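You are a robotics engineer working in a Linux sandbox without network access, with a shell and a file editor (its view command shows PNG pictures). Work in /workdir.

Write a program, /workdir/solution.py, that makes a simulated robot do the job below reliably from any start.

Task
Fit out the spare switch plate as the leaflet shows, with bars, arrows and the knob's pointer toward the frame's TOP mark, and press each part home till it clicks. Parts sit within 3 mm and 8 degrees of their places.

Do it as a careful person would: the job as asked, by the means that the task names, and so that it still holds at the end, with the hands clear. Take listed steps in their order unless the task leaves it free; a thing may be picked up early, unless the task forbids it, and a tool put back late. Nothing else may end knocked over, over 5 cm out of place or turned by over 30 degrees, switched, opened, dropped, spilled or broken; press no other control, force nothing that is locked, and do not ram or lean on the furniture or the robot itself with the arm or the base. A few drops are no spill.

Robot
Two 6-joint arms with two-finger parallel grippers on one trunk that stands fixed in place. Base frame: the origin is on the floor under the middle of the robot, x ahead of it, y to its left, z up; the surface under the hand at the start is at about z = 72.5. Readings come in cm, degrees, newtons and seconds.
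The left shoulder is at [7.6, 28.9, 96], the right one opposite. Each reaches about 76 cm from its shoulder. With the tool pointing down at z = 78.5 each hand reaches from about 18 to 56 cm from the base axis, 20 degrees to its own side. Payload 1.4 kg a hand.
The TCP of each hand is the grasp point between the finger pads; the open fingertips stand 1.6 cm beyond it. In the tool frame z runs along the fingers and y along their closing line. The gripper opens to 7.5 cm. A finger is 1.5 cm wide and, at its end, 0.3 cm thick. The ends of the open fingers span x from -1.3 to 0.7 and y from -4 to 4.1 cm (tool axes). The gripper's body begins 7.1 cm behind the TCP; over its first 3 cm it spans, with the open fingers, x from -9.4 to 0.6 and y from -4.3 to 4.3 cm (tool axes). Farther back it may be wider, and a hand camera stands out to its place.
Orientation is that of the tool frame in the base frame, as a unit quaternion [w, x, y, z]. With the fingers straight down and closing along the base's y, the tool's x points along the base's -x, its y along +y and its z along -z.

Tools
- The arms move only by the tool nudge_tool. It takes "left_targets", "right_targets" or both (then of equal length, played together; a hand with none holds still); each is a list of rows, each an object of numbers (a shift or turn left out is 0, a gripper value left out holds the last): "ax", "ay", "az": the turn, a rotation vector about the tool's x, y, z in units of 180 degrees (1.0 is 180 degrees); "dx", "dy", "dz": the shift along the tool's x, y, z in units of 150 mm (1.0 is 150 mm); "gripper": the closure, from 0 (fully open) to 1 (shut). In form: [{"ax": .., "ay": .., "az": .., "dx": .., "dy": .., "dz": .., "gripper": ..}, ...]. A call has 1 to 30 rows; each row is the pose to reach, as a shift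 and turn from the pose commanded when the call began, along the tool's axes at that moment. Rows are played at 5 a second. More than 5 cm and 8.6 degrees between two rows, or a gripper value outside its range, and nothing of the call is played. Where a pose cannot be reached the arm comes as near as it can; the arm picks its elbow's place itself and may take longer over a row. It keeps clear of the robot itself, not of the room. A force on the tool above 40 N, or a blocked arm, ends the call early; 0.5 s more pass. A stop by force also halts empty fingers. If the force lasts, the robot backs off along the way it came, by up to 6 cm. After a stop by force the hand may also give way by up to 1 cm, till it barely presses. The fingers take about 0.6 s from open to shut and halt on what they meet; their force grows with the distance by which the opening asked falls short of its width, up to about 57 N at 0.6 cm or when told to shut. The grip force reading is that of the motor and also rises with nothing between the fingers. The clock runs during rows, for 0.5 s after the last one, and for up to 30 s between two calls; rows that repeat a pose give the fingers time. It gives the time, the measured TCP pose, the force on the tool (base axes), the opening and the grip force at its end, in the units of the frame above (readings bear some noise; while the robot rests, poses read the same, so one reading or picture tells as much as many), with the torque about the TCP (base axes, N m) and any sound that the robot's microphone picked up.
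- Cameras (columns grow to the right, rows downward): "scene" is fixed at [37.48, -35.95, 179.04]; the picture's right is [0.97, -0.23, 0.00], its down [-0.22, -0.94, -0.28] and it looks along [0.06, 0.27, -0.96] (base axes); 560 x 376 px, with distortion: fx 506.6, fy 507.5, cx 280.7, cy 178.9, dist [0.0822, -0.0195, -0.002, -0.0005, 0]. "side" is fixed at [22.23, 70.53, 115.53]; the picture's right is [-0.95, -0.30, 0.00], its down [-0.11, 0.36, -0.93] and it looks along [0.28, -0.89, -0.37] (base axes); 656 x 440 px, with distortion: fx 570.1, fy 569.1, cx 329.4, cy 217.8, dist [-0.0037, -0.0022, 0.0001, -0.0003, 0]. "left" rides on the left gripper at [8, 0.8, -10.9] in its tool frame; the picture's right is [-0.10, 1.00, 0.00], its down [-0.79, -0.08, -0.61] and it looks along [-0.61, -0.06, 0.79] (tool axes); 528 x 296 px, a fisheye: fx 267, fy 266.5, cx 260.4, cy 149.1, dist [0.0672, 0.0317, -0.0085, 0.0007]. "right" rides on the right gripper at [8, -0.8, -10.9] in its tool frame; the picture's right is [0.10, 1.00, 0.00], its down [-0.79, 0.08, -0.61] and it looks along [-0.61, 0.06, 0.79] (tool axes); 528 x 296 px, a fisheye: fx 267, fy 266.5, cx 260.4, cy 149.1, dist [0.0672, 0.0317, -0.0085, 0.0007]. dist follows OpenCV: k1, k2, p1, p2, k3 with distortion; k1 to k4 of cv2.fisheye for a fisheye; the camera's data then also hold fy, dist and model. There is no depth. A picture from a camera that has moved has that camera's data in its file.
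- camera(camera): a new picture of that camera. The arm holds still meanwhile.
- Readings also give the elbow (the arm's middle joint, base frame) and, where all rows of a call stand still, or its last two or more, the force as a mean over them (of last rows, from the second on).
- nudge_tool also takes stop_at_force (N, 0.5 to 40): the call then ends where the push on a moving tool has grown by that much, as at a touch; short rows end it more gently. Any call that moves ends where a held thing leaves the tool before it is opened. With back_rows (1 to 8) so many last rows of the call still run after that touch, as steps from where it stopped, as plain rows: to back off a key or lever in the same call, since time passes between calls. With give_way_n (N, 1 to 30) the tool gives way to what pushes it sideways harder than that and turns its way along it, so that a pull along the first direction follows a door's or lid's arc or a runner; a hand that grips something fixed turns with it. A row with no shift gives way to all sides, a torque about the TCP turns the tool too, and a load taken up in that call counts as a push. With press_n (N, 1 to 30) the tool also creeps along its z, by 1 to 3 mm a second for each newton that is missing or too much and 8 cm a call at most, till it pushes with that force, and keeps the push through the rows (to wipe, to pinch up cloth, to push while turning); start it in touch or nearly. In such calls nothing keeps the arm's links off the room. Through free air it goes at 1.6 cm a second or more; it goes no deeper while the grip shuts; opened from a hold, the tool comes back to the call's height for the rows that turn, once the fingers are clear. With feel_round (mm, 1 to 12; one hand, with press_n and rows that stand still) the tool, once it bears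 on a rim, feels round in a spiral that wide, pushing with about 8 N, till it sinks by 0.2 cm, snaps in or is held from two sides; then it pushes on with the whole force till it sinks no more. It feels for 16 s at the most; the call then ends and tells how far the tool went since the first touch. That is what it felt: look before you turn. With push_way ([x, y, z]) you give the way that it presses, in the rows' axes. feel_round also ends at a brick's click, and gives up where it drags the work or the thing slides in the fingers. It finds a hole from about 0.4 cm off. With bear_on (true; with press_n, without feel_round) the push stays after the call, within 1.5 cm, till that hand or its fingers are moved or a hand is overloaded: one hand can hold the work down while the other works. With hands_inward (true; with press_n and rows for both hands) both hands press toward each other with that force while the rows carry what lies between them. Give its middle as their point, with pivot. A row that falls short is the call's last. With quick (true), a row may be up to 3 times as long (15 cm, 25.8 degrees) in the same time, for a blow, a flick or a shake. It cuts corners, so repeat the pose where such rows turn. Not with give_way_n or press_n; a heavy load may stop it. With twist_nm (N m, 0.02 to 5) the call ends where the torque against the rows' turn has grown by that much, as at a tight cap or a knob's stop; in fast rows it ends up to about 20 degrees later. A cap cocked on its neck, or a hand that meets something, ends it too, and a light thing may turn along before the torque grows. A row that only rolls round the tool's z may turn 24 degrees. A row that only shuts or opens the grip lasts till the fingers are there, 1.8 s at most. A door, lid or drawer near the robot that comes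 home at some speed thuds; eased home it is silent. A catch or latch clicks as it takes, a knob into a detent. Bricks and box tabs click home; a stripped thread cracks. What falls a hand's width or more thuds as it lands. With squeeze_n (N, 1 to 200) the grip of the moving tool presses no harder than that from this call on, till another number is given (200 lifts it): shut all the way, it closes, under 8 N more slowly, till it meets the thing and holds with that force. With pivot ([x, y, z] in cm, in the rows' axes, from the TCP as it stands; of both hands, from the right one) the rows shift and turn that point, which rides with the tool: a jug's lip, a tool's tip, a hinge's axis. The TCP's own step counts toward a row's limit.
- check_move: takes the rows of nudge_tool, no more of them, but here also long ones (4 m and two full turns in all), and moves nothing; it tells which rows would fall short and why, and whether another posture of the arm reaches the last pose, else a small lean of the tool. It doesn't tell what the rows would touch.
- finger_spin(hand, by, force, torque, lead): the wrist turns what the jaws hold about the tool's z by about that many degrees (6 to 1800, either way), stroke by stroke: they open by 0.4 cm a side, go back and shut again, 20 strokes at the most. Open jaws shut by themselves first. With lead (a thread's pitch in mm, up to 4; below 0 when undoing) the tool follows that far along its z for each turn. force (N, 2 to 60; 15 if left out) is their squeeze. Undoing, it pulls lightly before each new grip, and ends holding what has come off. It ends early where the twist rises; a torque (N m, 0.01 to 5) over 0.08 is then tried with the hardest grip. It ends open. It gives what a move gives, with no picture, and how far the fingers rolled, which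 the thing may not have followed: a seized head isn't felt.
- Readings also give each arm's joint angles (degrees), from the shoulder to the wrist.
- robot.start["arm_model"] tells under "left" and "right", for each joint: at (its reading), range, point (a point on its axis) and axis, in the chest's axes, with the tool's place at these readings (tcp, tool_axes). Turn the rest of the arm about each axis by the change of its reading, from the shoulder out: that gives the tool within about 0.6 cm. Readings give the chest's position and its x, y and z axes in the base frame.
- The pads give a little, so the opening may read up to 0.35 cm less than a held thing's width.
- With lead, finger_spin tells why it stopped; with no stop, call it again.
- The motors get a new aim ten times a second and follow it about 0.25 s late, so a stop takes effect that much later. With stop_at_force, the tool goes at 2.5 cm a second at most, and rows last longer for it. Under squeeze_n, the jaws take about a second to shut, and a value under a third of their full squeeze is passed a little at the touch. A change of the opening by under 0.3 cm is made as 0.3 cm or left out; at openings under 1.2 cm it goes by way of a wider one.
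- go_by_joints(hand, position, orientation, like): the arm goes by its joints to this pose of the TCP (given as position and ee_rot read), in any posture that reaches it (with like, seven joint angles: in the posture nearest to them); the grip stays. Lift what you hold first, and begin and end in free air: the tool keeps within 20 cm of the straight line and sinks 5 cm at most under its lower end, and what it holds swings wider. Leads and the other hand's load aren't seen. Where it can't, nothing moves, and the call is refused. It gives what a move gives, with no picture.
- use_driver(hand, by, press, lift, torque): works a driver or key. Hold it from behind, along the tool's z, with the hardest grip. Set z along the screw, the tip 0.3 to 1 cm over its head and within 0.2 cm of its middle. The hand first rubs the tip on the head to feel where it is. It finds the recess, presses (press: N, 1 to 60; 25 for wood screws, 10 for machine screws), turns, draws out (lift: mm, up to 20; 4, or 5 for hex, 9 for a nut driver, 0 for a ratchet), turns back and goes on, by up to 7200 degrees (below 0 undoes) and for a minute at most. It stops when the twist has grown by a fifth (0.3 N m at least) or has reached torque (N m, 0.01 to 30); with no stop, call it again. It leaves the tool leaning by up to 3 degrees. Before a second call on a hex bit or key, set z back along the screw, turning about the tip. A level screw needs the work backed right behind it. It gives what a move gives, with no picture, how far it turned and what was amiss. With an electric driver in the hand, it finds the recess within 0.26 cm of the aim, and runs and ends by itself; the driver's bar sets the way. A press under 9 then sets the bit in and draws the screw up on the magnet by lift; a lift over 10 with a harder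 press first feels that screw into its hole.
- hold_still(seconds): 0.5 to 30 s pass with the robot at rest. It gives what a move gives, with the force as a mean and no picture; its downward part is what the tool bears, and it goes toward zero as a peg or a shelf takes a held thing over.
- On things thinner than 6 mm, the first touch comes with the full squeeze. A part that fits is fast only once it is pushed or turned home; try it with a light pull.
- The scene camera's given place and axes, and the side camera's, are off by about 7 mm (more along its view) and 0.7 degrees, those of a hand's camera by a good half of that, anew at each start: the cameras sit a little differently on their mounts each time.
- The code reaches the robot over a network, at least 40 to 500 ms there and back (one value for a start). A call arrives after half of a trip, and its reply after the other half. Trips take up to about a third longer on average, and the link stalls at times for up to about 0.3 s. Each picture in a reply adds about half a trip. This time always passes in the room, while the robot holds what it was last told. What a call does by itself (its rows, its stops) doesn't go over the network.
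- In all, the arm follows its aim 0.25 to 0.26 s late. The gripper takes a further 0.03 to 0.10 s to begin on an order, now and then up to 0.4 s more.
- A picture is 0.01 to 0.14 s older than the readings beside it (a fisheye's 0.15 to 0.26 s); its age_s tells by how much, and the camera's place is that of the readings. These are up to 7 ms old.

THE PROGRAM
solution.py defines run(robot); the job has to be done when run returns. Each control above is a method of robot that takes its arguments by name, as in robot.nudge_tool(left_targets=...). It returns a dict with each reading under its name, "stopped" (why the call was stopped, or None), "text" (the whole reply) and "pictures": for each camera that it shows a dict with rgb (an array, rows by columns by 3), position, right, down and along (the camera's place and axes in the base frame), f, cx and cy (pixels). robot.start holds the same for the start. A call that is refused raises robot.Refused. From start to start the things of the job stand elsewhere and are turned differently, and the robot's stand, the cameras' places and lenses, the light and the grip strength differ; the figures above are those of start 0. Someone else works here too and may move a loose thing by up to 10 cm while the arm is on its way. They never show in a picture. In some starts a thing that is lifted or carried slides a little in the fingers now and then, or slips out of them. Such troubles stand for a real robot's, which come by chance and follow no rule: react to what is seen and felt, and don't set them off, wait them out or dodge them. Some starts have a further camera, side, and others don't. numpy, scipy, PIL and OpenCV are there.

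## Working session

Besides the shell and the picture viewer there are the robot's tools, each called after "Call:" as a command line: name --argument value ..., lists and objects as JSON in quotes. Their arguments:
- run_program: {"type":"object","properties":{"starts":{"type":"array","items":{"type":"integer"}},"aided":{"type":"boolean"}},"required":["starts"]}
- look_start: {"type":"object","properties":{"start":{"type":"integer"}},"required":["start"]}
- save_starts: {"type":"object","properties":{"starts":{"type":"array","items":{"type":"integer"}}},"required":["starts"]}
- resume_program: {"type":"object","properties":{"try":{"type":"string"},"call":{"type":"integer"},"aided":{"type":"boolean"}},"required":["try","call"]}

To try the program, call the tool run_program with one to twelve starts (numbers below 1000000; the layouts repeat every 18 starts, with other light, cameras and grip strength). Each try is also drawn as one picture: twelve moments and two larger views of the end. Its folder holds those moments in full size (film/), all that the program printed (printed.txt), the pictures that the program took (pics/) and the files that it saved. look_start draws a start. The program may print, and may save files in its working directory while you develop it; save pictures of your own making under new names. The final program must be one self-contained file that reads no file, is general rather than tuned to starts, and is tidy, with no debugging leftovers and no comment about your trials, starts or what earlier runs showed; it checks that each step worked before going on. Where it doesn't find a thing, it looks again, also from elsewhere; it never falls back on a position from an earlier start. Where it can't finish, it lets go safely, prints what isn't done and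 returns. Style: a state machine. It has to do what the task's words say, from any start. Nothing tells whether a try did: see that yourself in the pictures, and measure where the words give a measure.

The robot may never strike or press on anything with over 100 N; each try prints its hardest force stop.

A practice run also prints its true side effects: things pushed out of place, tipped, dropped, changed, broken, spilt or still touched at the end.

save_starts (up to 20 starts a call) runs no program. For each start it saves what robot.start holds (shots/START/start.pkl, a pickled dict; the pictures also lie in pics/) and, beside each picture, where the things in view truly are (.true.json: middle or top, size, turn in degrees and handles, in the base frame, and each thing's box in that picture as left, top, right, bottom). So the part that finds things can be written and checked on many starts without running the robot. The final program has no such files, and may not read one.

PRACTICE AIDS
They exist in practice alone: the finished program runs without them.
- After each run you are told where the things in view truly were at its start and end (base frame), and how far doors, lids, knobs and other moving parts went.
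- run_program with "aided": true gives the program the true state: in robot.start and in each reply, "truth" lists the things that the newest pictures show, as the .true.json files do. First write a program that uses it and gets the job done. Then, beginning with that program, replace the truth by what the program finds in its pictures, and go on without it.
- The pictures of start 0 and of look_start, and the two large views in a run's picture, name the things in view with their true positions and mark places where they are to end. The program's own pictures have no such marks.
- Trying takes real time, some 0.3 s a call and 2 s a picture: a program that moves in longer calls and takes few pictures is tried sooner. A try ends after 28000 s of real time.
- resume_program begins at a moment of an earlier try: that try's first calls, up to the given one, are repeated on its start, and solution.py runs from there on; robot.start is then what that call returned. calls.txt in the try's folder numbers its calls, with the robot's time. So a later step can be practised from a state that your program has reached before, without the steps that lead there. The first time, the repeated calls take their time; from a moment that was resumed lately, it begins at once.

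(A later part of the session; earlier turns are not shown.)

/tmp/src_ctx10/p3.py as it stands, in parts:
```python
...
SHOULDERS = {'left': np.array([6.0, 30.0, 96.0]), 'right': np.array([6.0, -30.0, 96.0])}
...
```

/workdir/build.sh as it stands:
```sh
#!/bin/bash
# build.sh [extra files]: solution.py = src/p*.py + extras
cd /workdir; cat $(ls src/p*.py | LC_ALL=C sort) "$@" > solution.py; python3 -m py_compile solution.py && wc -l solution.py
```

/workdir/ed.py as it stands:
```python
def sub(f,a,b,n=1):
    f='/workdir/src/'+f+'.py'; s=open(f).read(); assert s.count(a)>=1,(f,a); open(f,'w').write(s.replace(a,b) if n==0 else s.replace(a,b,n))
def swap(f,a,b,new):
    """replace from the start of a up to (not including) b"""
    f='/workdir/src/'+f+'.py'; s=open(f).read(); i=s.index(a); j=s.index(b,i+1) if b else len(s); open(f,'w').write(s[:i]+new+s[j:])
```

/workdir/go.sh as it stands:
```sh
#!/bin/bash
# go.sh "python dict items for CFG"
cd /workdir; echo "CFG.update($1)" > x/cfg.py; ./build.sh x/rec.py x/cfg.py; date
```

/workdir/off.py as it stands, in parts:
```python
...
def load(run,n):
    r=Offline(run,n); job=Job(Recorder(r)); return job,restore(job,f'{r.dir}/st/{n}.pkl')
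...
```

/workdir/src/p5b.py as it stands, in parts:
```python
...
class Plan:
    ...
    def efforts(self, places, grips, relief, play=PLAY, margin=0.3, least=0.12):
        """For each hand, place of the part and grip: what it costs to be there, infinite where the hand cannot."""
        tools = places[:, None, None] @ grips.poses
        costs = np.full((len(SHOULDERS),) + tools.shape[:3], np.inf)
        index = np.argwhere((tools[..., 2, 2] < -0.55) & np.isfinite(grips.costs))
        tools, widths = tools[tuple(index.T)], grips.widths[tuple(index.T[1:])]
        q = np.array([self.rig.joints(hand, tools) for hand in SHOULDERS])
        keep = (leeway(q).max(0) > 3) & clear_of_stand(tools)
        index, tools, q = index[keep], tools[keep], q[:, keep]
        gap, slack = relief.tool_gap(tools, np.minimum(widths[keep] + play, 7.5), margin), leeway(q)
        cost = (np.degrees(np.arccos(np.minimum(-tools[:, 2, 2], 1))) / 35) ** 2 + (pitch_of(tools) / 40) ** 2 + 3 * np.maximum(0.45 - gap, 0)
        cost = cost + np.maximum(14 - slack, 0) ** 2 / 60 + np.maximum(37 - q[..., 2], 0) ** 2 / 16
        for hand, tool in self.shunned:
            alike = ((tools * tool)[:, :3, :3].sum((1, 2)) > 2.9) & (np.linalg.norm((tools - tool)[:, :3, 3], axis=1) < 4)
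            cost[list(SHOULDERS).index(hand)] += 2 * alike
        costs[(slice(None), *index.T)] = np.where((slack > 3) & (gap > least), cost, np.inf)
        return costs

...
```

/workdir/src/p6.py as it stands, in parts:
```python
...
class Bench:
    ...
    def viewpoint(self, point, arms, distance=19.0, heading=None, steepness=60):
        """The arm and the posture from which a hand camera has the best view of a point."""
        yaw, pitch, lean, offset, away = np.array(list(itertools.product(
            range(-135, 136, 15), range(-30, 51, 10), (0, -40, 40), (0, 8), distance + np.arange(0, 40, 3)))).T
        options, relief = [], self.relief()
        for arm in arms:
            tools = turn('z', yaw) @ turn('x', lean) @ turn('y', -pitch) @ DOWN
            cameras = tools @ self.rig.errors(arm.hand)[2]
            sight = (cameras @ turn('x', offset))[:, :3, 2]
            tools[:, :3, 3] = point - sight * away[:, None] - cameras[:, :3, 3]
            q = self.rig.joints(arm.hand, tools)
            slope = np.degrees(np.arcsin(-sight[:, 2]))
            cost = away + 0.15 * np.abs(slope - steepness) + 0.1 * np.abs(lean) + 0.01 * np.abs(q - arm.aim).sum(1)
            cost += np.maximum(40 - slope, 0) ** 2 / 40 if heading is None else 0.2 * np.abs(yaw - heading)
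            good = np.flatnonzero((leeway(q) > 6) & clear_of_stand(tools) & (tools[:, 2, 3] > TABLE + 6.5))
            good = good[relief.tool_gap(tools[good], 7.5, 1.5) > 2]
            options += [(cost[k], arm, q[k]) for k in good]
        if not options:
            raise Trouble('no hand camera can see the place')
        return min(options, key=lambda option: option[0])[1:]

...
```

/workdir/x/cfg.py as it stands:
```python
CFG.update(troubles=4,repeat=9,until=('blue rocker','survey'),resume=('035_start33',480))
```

```bash
cd /workdir && ls runs | tail -20; cat runs/037*/log.txt | head -80; python3 - <<'E'
import pickle,glob,numpy as np
np.set_printoptions(precision=1,suppress=True,linewidth=220)
log=pickle.load(open(glob.glob('/workdir/runs/037*')[0]+'/rec.pkl','rb'))
for k,e in enumerate(log):
    if e[0]=='camera': print(481+k,'camera',e[1]); continue
    r=e[2]
    print(481+k,e[0],{h:len(v) for h,v in e[1].items() if 'targets' in h},r['left_position'],r['left_joint angles'],r['left_contact_force'],r['left_ft_torque'],r['left_gripper_width'],(r.get('stopped') or '')[:110])
E
```

```text
031_start43
031_start55
032_start26
033_start26
034_start26
035_start27
035_start28
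035_start29
035_start30
035_start31
035_start32
035_start33
035_start34
035_start35
035_start38
035_start44
035_start61
036_start27
036_start34
037_start33
[480 t=814 cpu=2] cover carry
    held [0.64, 0.65] [ 0.02 -0.   -0.07  0.88  5.1   0.03] 2.06
    held [0.79, 0.79] [ 0.01  0.   -0.03 -0.1   0.1   0.08] 2.06
[485 t=821 cpu=3] cover set_down
[490 t=829 cpu=3] cover look
    observe cover [('cover', 0.77, 0.91), ('cover', 0.78, 0.91)]
    around [('rest', 0.78, 216), ('frame', 0.28, 272)]
    camera [-0.02 -0.   -0.11  0.02  0.08  0.02]
[493 t=833 cpu=3] cover grasp
    pick left 2.2032572088794358 [-33.4   73.82  36.68  42.6   -3.43  57.71] [-1.04 -3.28 -0.09] [ 0.26  0.27 -0.93]
    ODD 496 {'stopped in row 10 (left hand)': 'the force on the tool passed its limit at 40 N (the readings are from after the stop); the commanded pose is now the measured one'}
cover: stopped in row 10 (left hand): the force on the tool passed its limit at 40 N (the readings are from after the stop); the commanded pose is now the measured one
[496 t=850 cpu=4] cover recover
[497 t=851 cpu=4] cover survey
    recheck guard:0.64/0.0 yellow rocker:0.74/0.01 red rocker:0.75/0.0 blue rocker:0.77/0.01
[499 t=853 cpu=4] cover look
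    ODD 500 {'stopped in row 2 (left hand)': 'the force on the tool passed its limit at 40 N (the readings are from after the stop); the commanded pose is now the measured one'}
cover: stopped in row 2 (left hand): the force on the tool passed its limit at 40 N (the readings are from after the stop); the commanded pose is now the measured one
[500 t=854 cpu=4] cover recover
[501 t=856 cpu=4] cover survey
    recheck guard:0.63/0.0 yellow rocker:0.74/0.0 red rocker:0.75/0.0 blue rocker:0.76/0.0
[503 t=857 cpu=4] cover look
    observe cover [('cover', 0.87, 0.98), ('cover', 0.52, 0.65)]
    around [('rest', 0.69, 171), ('frame', 0.33, 251)]
    camera [-0.06 -0.02 -0.22 -0.13  0.3  -0.04]
[506 t=861 cpu=5] cover grasp
    pick left 2.2032572088794358 [-33.44  74.09  35.64  43.28  -2.85  57.44] [-1.04 -3.28 -0.09] [ 0.26  0.27 -0.93]
    settle [-0.51  0.24 -1.39]
    observe cover [('cover', 0.82, 0.91)]
    around [('rest', 0.44, 121), ('frame', 0.39, 523)]
    camera [-0.04  0.03 -0.19  0.14  0.22  0.01]
    settle [ 0.16 -0.07 -0.07]
    ODD 520 {'stopped in row 2 (left hand)': 'the force on the tool passed its limit at 40 N (the readings are from after the stop); the commanded pose is now the measured one'}
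cover: stopped in row 2 (left hand): the force on the tool passed its limit at 40 N (the readings are from after the stop); the commanded pose is now the measured one
[520 t=885 cpu=5] cover recover
    ODD 521 {'stopped in row 5 (left hand)': 'the force on the tool passed its limit at 40 N (the readings are from after the stop); the commanded pose is now the measured one'}
cover: stopped in row 5 (left hand): the force on the tool passed its limit at 40 N (the readings are from after the stop); the commanded pose is now the measured one
[521 t=887 cpu=5] cover recover
[522 t=889 cpu=5] cover survey
    recheck guard:0.63/0.0 yellow rocker:0.75/0.0 red rocker:0.76/0.01 blue rocker:0.76/0.01
[526 t=892 cpu=6] cover look
    observe cover [('cover', 0.82, 0.92), ('cover', 0.82, 0.92)]
    around [('rest', 0.64, 95), ('frame', 0.26, 203)]
    camera [-0.04 -0.01 -0.16 -0.03  0.22 -0.02]
[529 t=896 cpu=6] cover grasp
    pick left 2.2032572088794358 [-35.49  74.01  35.54  48.02   3.98  54.78] [-1.09 -3.27 -0.11] [ 0.13  0.27 -0.95]
    settle [-0.44  0.34 -1.27]
    observe cover [('cover', 0.78, 0.86)]
    around [('rest', 0.84, 116), ('frame', 0.27, 384)]
    camera [-0.04  0.04 -0.14  0.23  0.16  0.03]
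    settle [ 0.43 -0.36  0.83]
    settle [-0.24  0.25 -0.69]
    settle [-0.15  0.12 -0.16]
    settle [ 0.18 -0.2   0.18]
    settle [ 0.26 -0.07  0.54]
cover: the fingers do not get round it
[549 t=938 cpu=7] cover recover
STOPPED
481 hold_still {} [18.85, 50.36, 99.01] [-57.7, -0.4, 0.0, 102.2, 74.8, 90.1, 0.2] [-0.3, -0.1, -0.3] [0.0, 0.03, 0.0] 7.49 
482 camera {'camera': 'right'}
483 nudge_tool {'right_targets': 11} [18.85, 50.36, 99.01] [-57.7, -0.4, 0.0, 102.2, 74.8, 90.1, 0.2] [-0.1, -0.1, -1.0] [0.01, -0.03, 0.01] 7.49 
484 hold_still {} [18.85, 50.36, 99.01] [-57.7, -0.4, 0.0, 102.2, 74.8, 90.1, 0.2] [-0.1, 0.2, 0.2] [0.01, 0.01, -0.02] 7.49 
485 camera {'camera': 'right'}
486 nudge_tool {'right_targets': 2} [18.85, 50.36, 99.01] [-57.7, -0.4, 0.0, 102.2, 74.8, 90.1, 0.2] [0.2, -0.8, 0.1] [0.01, 0.01, 0.01] 7.49 
487 nudge_tool {'right_targets': 4} [18.85, 50.36, 99.01] [-57.7, -0.4, 0.0, 102.2, 74.8, 90.1, 0.2] [0.3, 0.8, -0.3] [-0.02, -0.03, -0.01] 7.49 
488 nudge_tool {'right_targets': 1} [18.85, 50.36, 99.01] [-57.7, -0.4, 0.0, 102.2, 74.8, 90.1, 0.2] [-0.5, -0.1, -0.4] [0.02, 0.01, -0.01] 7.49 
489 nudge_tool {'right_targets': 4} [18.85, 50.36, 99.01] [-57.7, -0.4, 0.0, 102.2, 74.8, 90.1, 0.2] [0.8, 0.8, -0.7] [0.0, -0.02, 0.0] 7.49 
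490 nudge_tool {'right_targets': 6} [18.85, 50.36, 99.01] [-57.7, -0.4, 0.0, 102.2, 74.8, 90.1, 0.2] [0.0, 0.6, -0.2] [-0.03, -0.03, 0.0] 7.49 
491 nudge_tool {'right_targets': 9} [18.85, 50.36, 99.01] [-57.7, -0.4, 0.0, 102.2, 74.8, 90.1, 0.2] [0.1, 0.7, 0.6] [0.0, 0.04, 0.01] 7.49 
492 hold_still {} [18.85, 50.36, 99.01] [-57.7, -0.4, 0.0, 102.2, 74.8, 90.1, 0.2] [-0.2, 0.0, 0.3] [0.0, 0.03, 0.01] 7.49 
493 camera {'camera': 'right'}
494 nudge_tool {'right_targets': 28} [18.85, 50.36, 99.02] [-57.7, -0.4, 0.0, 102.2, 74.8, 90.1, 0.2] [1.1, -0.1, 0.3] [0.01, 0.05, -0.03] 7.49 
495 nudge_tool {'left_targets': 30} [58.37, -1.53, 82.11] [33.7, 73.5, 0.0, 27.1, 53.3, 86.8, -57.6] [-2.1, 1.1, -1.3] [0.06, 0.02, -0.01] 7.49 
496 nudge_tool {'left_targets': 15} [57.1, -0.94, 79.84] [33.8, 74.2, 0.0, 29.6, 53.7, 86.7, -57.4] [11.2, -7.7, 0.1] [0.06, 0.11, 0.0] 7.49 stopped in row 10 (left hand): the force on the tool passed its limit at 40 N (the readings are from after the
497 nudge_tool {'left_targets': 6} [56.01, -0.23, 82.69] [33.8, 71.4, 0.0, 28.2, 60.1, 86.7, -57.3] [-21.6, 14.5, -5.3] [-0.05, -0.04, -0.01] 7.49 
498 hold_still {} [56.01, -0.23, 82.68] [33.8, 71.4, 0.0, 28.2, 60.1, 86.7, -57.3] [-20.8, 13.5, -4.8] [-0.03, -0.03, -0.04] 7.49 
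499 camera {'camera': 'scene'}
500 nudge_tool {'left_targets': 9} [55.54, 0.24, 81.43] [33.7, 73.4, 0.0, 26.7, 61.8, 86.6, -56.9] [6.2, -4.3, -0.5] [0.04, 0.09, -0.02] 7.49 stopped in row 2 (left hand): the force on the tool passed its limit at 40 N (the readings are from after the 
501 nudge_tool {'left_targets': 5} [54.98, 0.4, 86.17] [33.9, 67.0, 0.0, 28.8, 64.5, 86.7, -56.8] [11.0, -7.0, -0.1] [0.01, 0.09, -0.02] 7.49 
502 hold_still {} [54.97, 0.52, 86.02] [33.8, 67.1, 0.0, 29.0, 64.6, 86.6, -56.8] [3.7, -1.6, 0.4] [-0.01, 0.02, 0.02] 7.49 
503 camera {'camera': 'scene'}
504 nudge_tool {'left_targets': 9} [60.36, 0.53, 81.84] [27.2, 66.0, 0.0, 44.5, 33.8, 80.6, -18.5] [5.7, -3.2, -0.3] [0.03, 0.03, 0.0] 7.49 
505 hold_still {} [60.35, 0.53, 81.83] [27.2, 66.0, 0.0, 44.5, 33.8, 80.6, -18.5] [6.1, -3.6, 0.3] [0.04, 0.06, 0.0] 7.49 
506 camera {'camera': 'left'}
507 nudge_tool {'left_targets': 9} [59.33, -1.5, 84.11] [33.2, 70.1, 0.0, 30.7, 49.7, 87.1, -57.2] [-10.5, 7.0, -0.9] [-0.04, -0.05, 0.07] 7.49 
508 nudge_tool {'left_targets': 15} [59.24, -1.62, 83.92] [33.3, 71.8, 0.0, 27.3, 51.9, 87.1, -57.4] [-6.8, 4.7, -0.6] [-0.03, 0.0, -0.02] 7.49 
509 hold_still {} [59.25, -1.62, 83.93] [33.3, 71.8, 0.0, 27.3, 51.9, 87.1, -57.4] [-6.1, 4.3, -1.3] [-0.07, 0.0, 0.01] 7.49 
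510 hold_still {} [59.25, -1.62, 83.94] [33.3, 71.9, 0.0, 27.3, 51.9, 87.1, -57.4] [-7.5, 4.0, -0.3] [-0.01, 0.02, 0.0] 7.49 
511 hold_still {} [59.26, -1.63, 83.94] [33.3, 71.9, 0.0, 27.2, 51.9, 87.1, -57.4] [-6.1, 4.2, -1.2] [0.0, -0.04, 0.0] 7.49 
512 hold_still {} [59.26, -1.63, 83.95] [33.3, 71.9, 0.0, 27.2, 51.9, 87.1, -57.4] [-5.5, 4.2, -0.3] [-0.03, -0.01, -0.01] 7.49 
513 hold_still {} [59.27, -1.63, 83.96] [33.3, 71.9, 0.0, 27.2, 51.9, 87.1, -57.4] [-5.9, 4.1, -0.5] [-0.01, -0.02, 0.0] 7.49 
514 camera {'camera': 'left'}
515 nudge_tool {'left_targets': 4} [59.25, -1.6, 83.59] [33.3, 72.4, 0.0, 26.9, 52.0, 87.1, -57.4] [6.3, -3.1, 0.8] [0.03, 0.01, -0.03] 3.79 
516 nudge_tool {'left_targets': 19} [59.41, -1.82, 78.11] [33.5, 78.2, 0.0, 27.3, 47.1, 87.2, -57.6] [-4.6, 3.5, 0.3] [-0.01, -0.04, 0.02] 3.79 
517 hold_still {} [59.41, -1.83, 78.11] [33.5, 78.2, 0.0, 27.3, 47.1, 87.2, -57.6] [-5.4, 2.5, 0.2] [-0.03, -0.05, 0.01] 3.79 
518 hold_still {} [59.41, -1.83, 78.12] [33.5, 78.2, 0.0, 27.3, 47.1, 87.2, -57.6] [-4.8, 3.2, 1.3] [-0.02, -0.04, -0.01] 3.79 
519 camera {'camera': 'left'}
520 nudge_tool {'left_targets': 4} [58.66, -1.3, 76.67] [33.5, 79.1, 0.0, 27.9, 48.1, 87.4, -57.6] [3.6, -0.8, -1.7] [0.01, 0.11, 0.02] 2.06 stopped in row 2 (left hand): the force on the tool passed its limit at 40 N (the readings are from after the 
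521 nudge_tool {'left_targets': 5} [58.09, -0.95, 78.77] [33.5, 76.1, 0.0, 28.9, 51.0, 87.4, -57.6] [6.5, -4.1, -2.1] [0.03, 0.05, -0.03] 2.06 stopped in row 5 (left hand): the force on the tool passed its limit at 40 N (the readings are from after the 
522 nudge_tool {'left_targets': 6} [57.69, -0.59, 82.84] [33.4, 72.0, 0.0, 27.8, 56.1, 87.4, -57.5] [-11.4, 7.6, -1.2] [-0.01, -0.08, 0.01] 2.06 
523 hold_still {} [57.68, -0.73, 83.05] [33.5, 71.9, 0.0, 27.6, 56.2, 87.4, -57.5] [-2.8, 2.0, -1.0] [0.0, -0.03, -0.01] 2.06 
524 hold_still {} [57.69, -0.73, 83.06] [33.5, 71.9, 0.0, 27.6, 56.2, 87.4, -57.5] [-2.8, 2.1, -1.5] [0.01, -0.03, 0.04] 2.06 
525 hold_still {} [57.69, -0.73, 83.06] [33.6, 71.9, 0.0, 27.5, 56.2, 87.4, -57.5] [-2.7, 1.7, -1.1] [0.0, 0.01, -0.02] 2.06 
526 camera {'camera': 'scene'}
527 nudge_tool {'left_targets': 8} [60.96, -0.18, 82.07] [27.7, 71.2, 0.0, 33.3, 40.2, 81.1, -18.6] [2.0, -2.1, 0.5] [0.04, -0.03, 0.03] 7.49 
528 hold_still {} [60.95, -0.18, 82.06] [27.7, 71.2, 0.0, 33.4, 40.2, 81.1, -18.6] [2.1, -1.5, 0.6] [0.02, -0.02, -0.01] 7.49 
529 camera {'camera': 'left'}
530 nudge_tool {'left_targets': 9} [57.21, -0.68, 83.03] [35.5, 71.7, 0.0, 28.7, 55.8, 94.0, -54.5] [6.3, -4.8, 0.7] [0.0, 0.04, -0.02] 7.49 
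531 nudge_tool {'left_targets': 15} [57.34, -0.82, 83.64] [35.6, 72.1, 0.0, 26.8, 56.9, 94.3, -54.7] [-3.7, 2.6, -0.9] [-0.09, -0.02, -0.01] 7.49 
532 hold_still {} [57.35, -0.82, 83.64] [35.6, 72.0, 0.0, 26.8, 56.9, 94.3, -54.7] [-3.5, 2.7, 0.3] [-0.03, -0.03, -0.03] 7.49 
533 hold_still {} [57.35, -0.82, 83.65] [35.6, 72.1, 0.0, 26.8, 56.9, 94.3, -54.7] [-4.1, 2.5, -0.4] [-0.03, -0.02, -0.01] 7.49 
534 hold_still {} [57.35, -0.82, 83.65] [35.6, 72.1, 0.0, 26.8, 56.9, 94.3, -54.7] [-3.1, 2.5, -0.1] [-0.03, -0.08, -0.01] 7.49 
535 camera {'camera': 'left'}
536 nudge_tool {'left_targets': 4} [57.15, -0.69, 83.09] [35.6, 72.5, 0.0, 26.9, 57.1, 94.3, -54.7] [5.1, -3.3, 0.5] [0.03, 0.01, 0.03] 3.79 
537 nudge_tool {'left_targets': 20} [56.8, -0.43, 76.94] [35.4, 76.5, 0.0, 32.3, 50.0, 93.6, -54.8] [4.8, -2.8, -0.1] [0.02, 0.01, 0.03] 3.79 
538 hold_still {} [56.8, -0.43, 76.94] [35.4, 76.5, 0.0, 32.3, 50.0, 93.6, -54.8] [3.7, -2.5, -0.6] [0.02, 0.03, 0.03] 3.79 
539 hold_still {} [56.8, -0.43, 76.94] [35.4, 76.4, 0.0, 32.3, 50.0, 93.6, -54.8] [2.7, -2.2, 0.1] [0.0, -0.03, -0.01] 3.79 
540 camera {'camera': 'left'}
541 nudge_tool {'left_targets': 15} [57.42, -0.99, 78.5] [35.5, 75.6, 0.0, 31.1, 49.9, 93.7, -54.6] [1.9, -1.2, 0.2] [0.02, 0.05, 0.0] 3.79 
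542 hold_still {} [57.41, -1.0, 78.48] [35.5, 75.6, 0.0, 31.0, 49.9, 93.7, -54.6] [-2.1, 1.5, 0.1] [-0.02, 0.0, 0.01] 3.79 
543 nudge_tool {'left_targets': 15} [57.33, -0.87, 77.91] [35.6, 76.6, 0.0, 30.1, 50.5, 94.0, -54.8] [-4.2, 3.3, 0.4] [-0.05, -0.07, 0.03] 3.79 
544 hold_still {} [57.33, -0.87, 77.92] [35.6, 76.6, 0.0, 30.1, 50.5, 94.0, -54.8] [-4.5, 3.7, 0.6] [-0.01, -0.05, 0.02] 3.79 
545 nudge_tool {'left_targets': 15} [56.99, -0.53, 77.51] [35.4, 75.6, 0.0, 32.8, 49.6, 93.7, -54.8] [-9.9, 6.6, 1.1] [-0.06, -0.02, 0.0] 3.79 
546 hold_still {} [57.0, -0.55, 77.55] [35.4, 75.6, 0.0, 32.8, 49.6, 93.7, -54.8] [-6.1, 5.0, 0.2] [-0.03, -0.02, -0.02] 3.79 
547 hold_still {} [57.01, -0.55, 77.55] [35.4, 75.6, 0.0, 32.8, 49.6, 93.7, -54.8] [-5.3, 4.0, -0.6] [-0.02, -0.02, 0.01] 3.79 
548 nudge_tool {'left_targets': 15} [56.93, -0.69, 77.18] [35.6, 76.3, 0.0, 32.2, 49.6, 93.8, -54.9] [3.4, -2.2, -1.4] [0.0, 0.04, 0.02] 3.79 
549 hold_still {} [56.92, -0.69, 77.18] [35.6, 76.3, 0.0, 32.2, 49.6, 93.8, -54.9] [3.9, -3.3, 1.0] [0.04, -0.01, -0.02] 3.79 
```

```bash
cd /workdir && python3 - <<'E'
import pickle,glob,numpy as np,re
np.set_printoptions(precision=1,suppress=True,linewidth=220)
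for d in sorted(glob.glob('/workdir/runs/035*')):
    log=pickle.load(open(d+'/rec.pkl','rb'))
    lines=[(int(m[1]),m[2]) for m in re.finditer(r'^\[(\d+) t=\d+ cpu=\d+\] (.*)$',open(d+'/log.txt').read(),re.M)]
    out={}
    for k,e in enumerate(log):
        if e[0]=='camera': continue
        r=e[2]
        for h in('left','right'):
            el=r[h+'_joint angles'][3]
            if el<38:
                st=[s for n,s in lines if n<=k][-1]
                o=out.setdefault((st,h),[99,0]); o[0]=min(o[0],el); o[1]=max(o[1],round(float(np.linalg.norm(r[h+'_contact_force']))))
    print(d[-11:],out)
E
```

```text
035_start27 {('None calibrate', 'right'): [35.3, 3], ('yellow switch insert', 'left'): [37.4, 8], ('blue rocker look', 'right'): [32.4, 4], ('yellow rocker look', 'right'): [34.2, 4], ('yellow rocker grasp', 'right'): [32.4, 12], ('yellow rocker carry', 'right'): [34.1, 3], ('yellow rocker gauge', 'right'): [35.7, 13], ('yellow rocker insert', 'right'): [36.2, 5], ('red rocker look', 'right'): [33.5, 3], ('red rocker insert', 'right'): [32.1, 6], ('guard grasp', 'right'): [34.5, 12], ('guard carry', 'right'): [34.5, 2], ('knob sweep', 'right'): [37.0, 5], ('knob sweep', 'left'): [37.9, 11]}
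035_start28 {('None calibrate', 'right'): [31.8, 3], ('regulator insert', 'left'): [36.5, 12], ('yellow switch grasp', 'right'): [35.2, 15], ('yellow switch carry', 'right'): [36.3, 1], ('yellow switch carry', 'left'): [36.5, 1], ('yellow switch insert', 'left'): [28.6, 5], ('yellow switch press', 'left'): [37.8, 14], ('blank carry', 'right'): [34.6, 3], ('blank insert', 'right'): [34.6, 3], ('yellow rocker look', 'right'): [36.1, 12], ('yellow rocker grasp', 'right'): [36.7, 14], ('yellow rocker carry', 'right'): [37.1, 4], ('red rocker look', 'right'): [36.9, 3]}
035_start29 {('None calibrate', 'right'): [31.5, 9], ('blue switch grasp', 'left'): [30.9, 12], ('blue switch carry', 'left'): [30.9, 2], ('yellow switch carry', 'left'): [32.1, 2], ('yellow switch insert', 'left'): [32.0, 9], ('blank carry', 'right'): [34.9, 11], ('blank insert', 'right'): [37.2, 5], ('cover grasp', 'left'): [35.1, 11], ('cover carry', 'left'): [35.9, 2], ('blue rocker look', 'right'): [32.7, 9], ('yellow rocker look', 'right'): [35.4, 4], ('yellow rocker grasp', 'right'): [37.3, 4], ('yellow rocker carry', 'right'): [37.4, 1], ('red rocker look', 'right'): [37.4, 4], ('red rocker gauge', 'left'): [37.7, 7], ('red rocker insert', 'left'): [37.8, 1]}
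035_start30 {('yellow switch grasp', 'right'): [32.8, 12], ('yellow switch insert', 'left'): [37.6, 9], ('blank look', 'right'): [35.3, 13], ('blank grasp', 'right'): [33.0, 9], ('blank carry', 'right'): [34.9, 1], ('blank carry', 'left'): [34.5, 1], ('blank insert', 'left'): [27.5, 2], ('cover look', 'left'): [31.4, 1], ('yellow rocker carry', 'right'): [32.5, 4], ('yellow rocker gauge', 'right'): [24.6, 3], ('yellow rocker insert', 'right'): [23.7, 10], ('yellow rocker press', 'right'): [36.2, 10], ('yellow rocker check', 'right'): [37.8, 3], ('red rocker survey', 'right'): [37.8, 2], ('red rocker insert', 'right'): [26.4, 11], ('red rocker press', 'right'): [37.4, 13], ('guard grasp', 'right'): [32.2, 10], ('guard carry', 'right'): [37.8, 3]}
035_start31 {('regulator look', 'left'): [35.3, 13], ('blue switch look', 'left'): [36.6, 4], ('red switch grasp', 'left'): [30.3, 13], ('red switch carry', 'left'): [30.9, 6], ('yellow rocker look', 'left'): [32.2, 9], ('red rocker grasp', 'right'): [34.0, 13], ('red rocker carry', 'right'): [33.8, 2]}
035_start32 {('socket grasp', 'right'): [30.2, 4], ('socket carry', 'right'): [30.3, 9], ('blue switch grasp', 'right'): [32.7, 10], ('blue switch carry', 'right'): [37.1, 0], ('red switch carry', 'left'): [31.3, 4], ('red switch insert', 'left'): [27.4, 8], ('blank carry', 'left'): [37.6, 8], ('blank insert', 'left'): [37.1, 4], ('cover look', 'left'): [30.9, 2], ('blue rocker grasp', 'right'): [34.3, 10], ('blue rocker carry', 'right'): [36.6, 1], ('yellow rocker carry', 'right'): [28.6, 7], ('yellow rocker gauge', 'right'): [28.6, 3], ('yellow rocker insert', 'right'): [32.8, 1], ('red rocker grasp', 'right'): [32.0, 11], ('red rocker carry', 'right'): [32.0, 1]}
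035_start33 {('None calibrate', 'right'): [31.5, 1], ('socket grasp', 'left'): [35.3, 4], ('socket carry', 'left'): [37.6, 2], ('cover grasp', 'right'): [35.8, 13], ('cover carry', 'right'): [37.7, 1]}
035_start34 {('regulator insert', 'left'): [37.5, 2], ('yellow switch look', 'right'): [30.3, 1], ('yellow switch grasp', 'right'): [32.5, 13], ('yellow switch carry', 'right'): [33.3, 3], ('yellow switch carry', 'left'): [37.8, 4], ('yellow switch insert', 'left'): [31.7, 6], ('blank carry', 'right'): [36.0, 1], ('blank insert', 'right'): [36.0, 2], ('cover grasp', 'left'): [29.9, 13], ('cover carry', 'left'): [31.1, 3], ('blue rocker gauge', 'right'): [31.8, 6], ('blue rocker insert', 'right'): [31.7, 3], ('knob carry', 'left'): [31.6, 6], ('knob gauge', 'left'): [31.6, 6], ('knob insert', 'left'): [34.3, 11]}
035_start35 {('None calibrate', 'right'): [30.2, 11], ('regulator carry', 'left'): [32.8, 8], ('regulator insert', 'left'): [29.0, 10], ('yellow switch carry', 'left'): [29.7, 7], ('yellow switch insert', 'left'): [30.3, 13], ('red switch look', 'right'): [30.3, 11], ('blank carry', 'right'): [31.7, 1], ('blank insert', 'right'): [31.7, 5], ('cover look', 'left'): [30.8, 8], ('cover grasp', 'left'): [32.8, 10], ('cover carry', 'left'): [36.5, 2], ('yellow rocker carry', 'right'): [35.9, 2], ('yellow rocker gauge', 'right'): [35.9, 2], ('yellow rocker press', 'right'): [36.4, 14], ('yellow rocker check', 'right'): [36.7, 2], ('red rocker survey', 'right'): [36.7, 2], ('red rocker carry', 'left'): [36.1, 4], ('red rocker gauge', 'left'): [36.1, 5], ('guard gauge', 'left'): [30.6, 10], ('guard insert', 'left'): [28.7, 9]}
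035_start38 {('None calibrate', 'right'): [36.6, 5], ('yellow switch grasp', 'left'): [32.0, 14], ('yellow switch carry', 'left'): [32.5, 1], ('red switch grasp', 'left'): [30.7, 10], ('red switch carry', 'left'): [33.2, 4], ('blank look', 'left'): [29.9, 5], ('blank recover', 'left'): [23.1, 12], ('blank survey', 'left'): [23.1, 3], ('blank fetch', 'left'): [33.3, 16], ('blank sweep', 'right'): [30.1, 11]}
035_start44 {('None calibrate', 'right'): [32.2, 4], ('blue switch look', 'left'): [32.1, 4], ('cover look', 'left'): [31.4, 1], ('yellow rocker sweep', 'right'): [32.4, 3], ('red rocker look', 'right'): [37.8, 4], ('red rocker grasp', 'right'): [27.4, 3], ('red rocker carry', 'right'): [27.4, 2]}
035_start61 {('None calibrate', 'right'): [32.2, 2], ('blank carry', 'left'): [36.5, 1], ('blank insert', 'left'): [36.5, 1], ('cover look', 'left'): [32.4, 3], ('blue rocker look', 'right'): [34.3, 3], ('yellow rocker look', 'right'): [34.9, 4], ('red rocker look', 'right'): [35.7, 1], ('knob grasp', 'right'): [36.2, 4], ('knob carry', 'right'): [36.2, 1]}
```

```bash
cd /workdir && python3 - <<'E'
from ed import *
sub('p5b',"np.maximum(37 - q[..., 2], 0) ** 2 / 16","np.maximum(40 - q[..., 2], 0) ** 2 / 18")
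sub('p5b',"""            alike = ((tools * tool)[:, :3, :3].sum((1, 2)) > 2.9) & (np.linalg.norm((tools - tool)[:, :3, 3], axis=1) < 4)
            cost[list(SHOULDERS).index(hand)] += 2 * alike
""","""            distance, alike = np.linalg.norm((tools - tool)[:, :3, 3], axis=1), (tools * tool)[:, :3, :3].sum((1, 2)) > 2.9
            cost[list(SHOULDERS).index(hand)] += 0.5 * (distance < 8) + 1.5 * (alike & (distance < 4))
""")
sub('p6',"+ 0.01 * np.abs(q - arm.aim).sum(1)\n","+ 0.01 * np.abs(q - arm.aim).sum(1)\n            cost += 0.3 * np.maximum(38 - q[:, 2], 0)\n")
E
./go.sh "troubles=8,repeat=9"
```

```text
2041 solution.py
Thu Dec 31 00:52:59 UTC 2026
```

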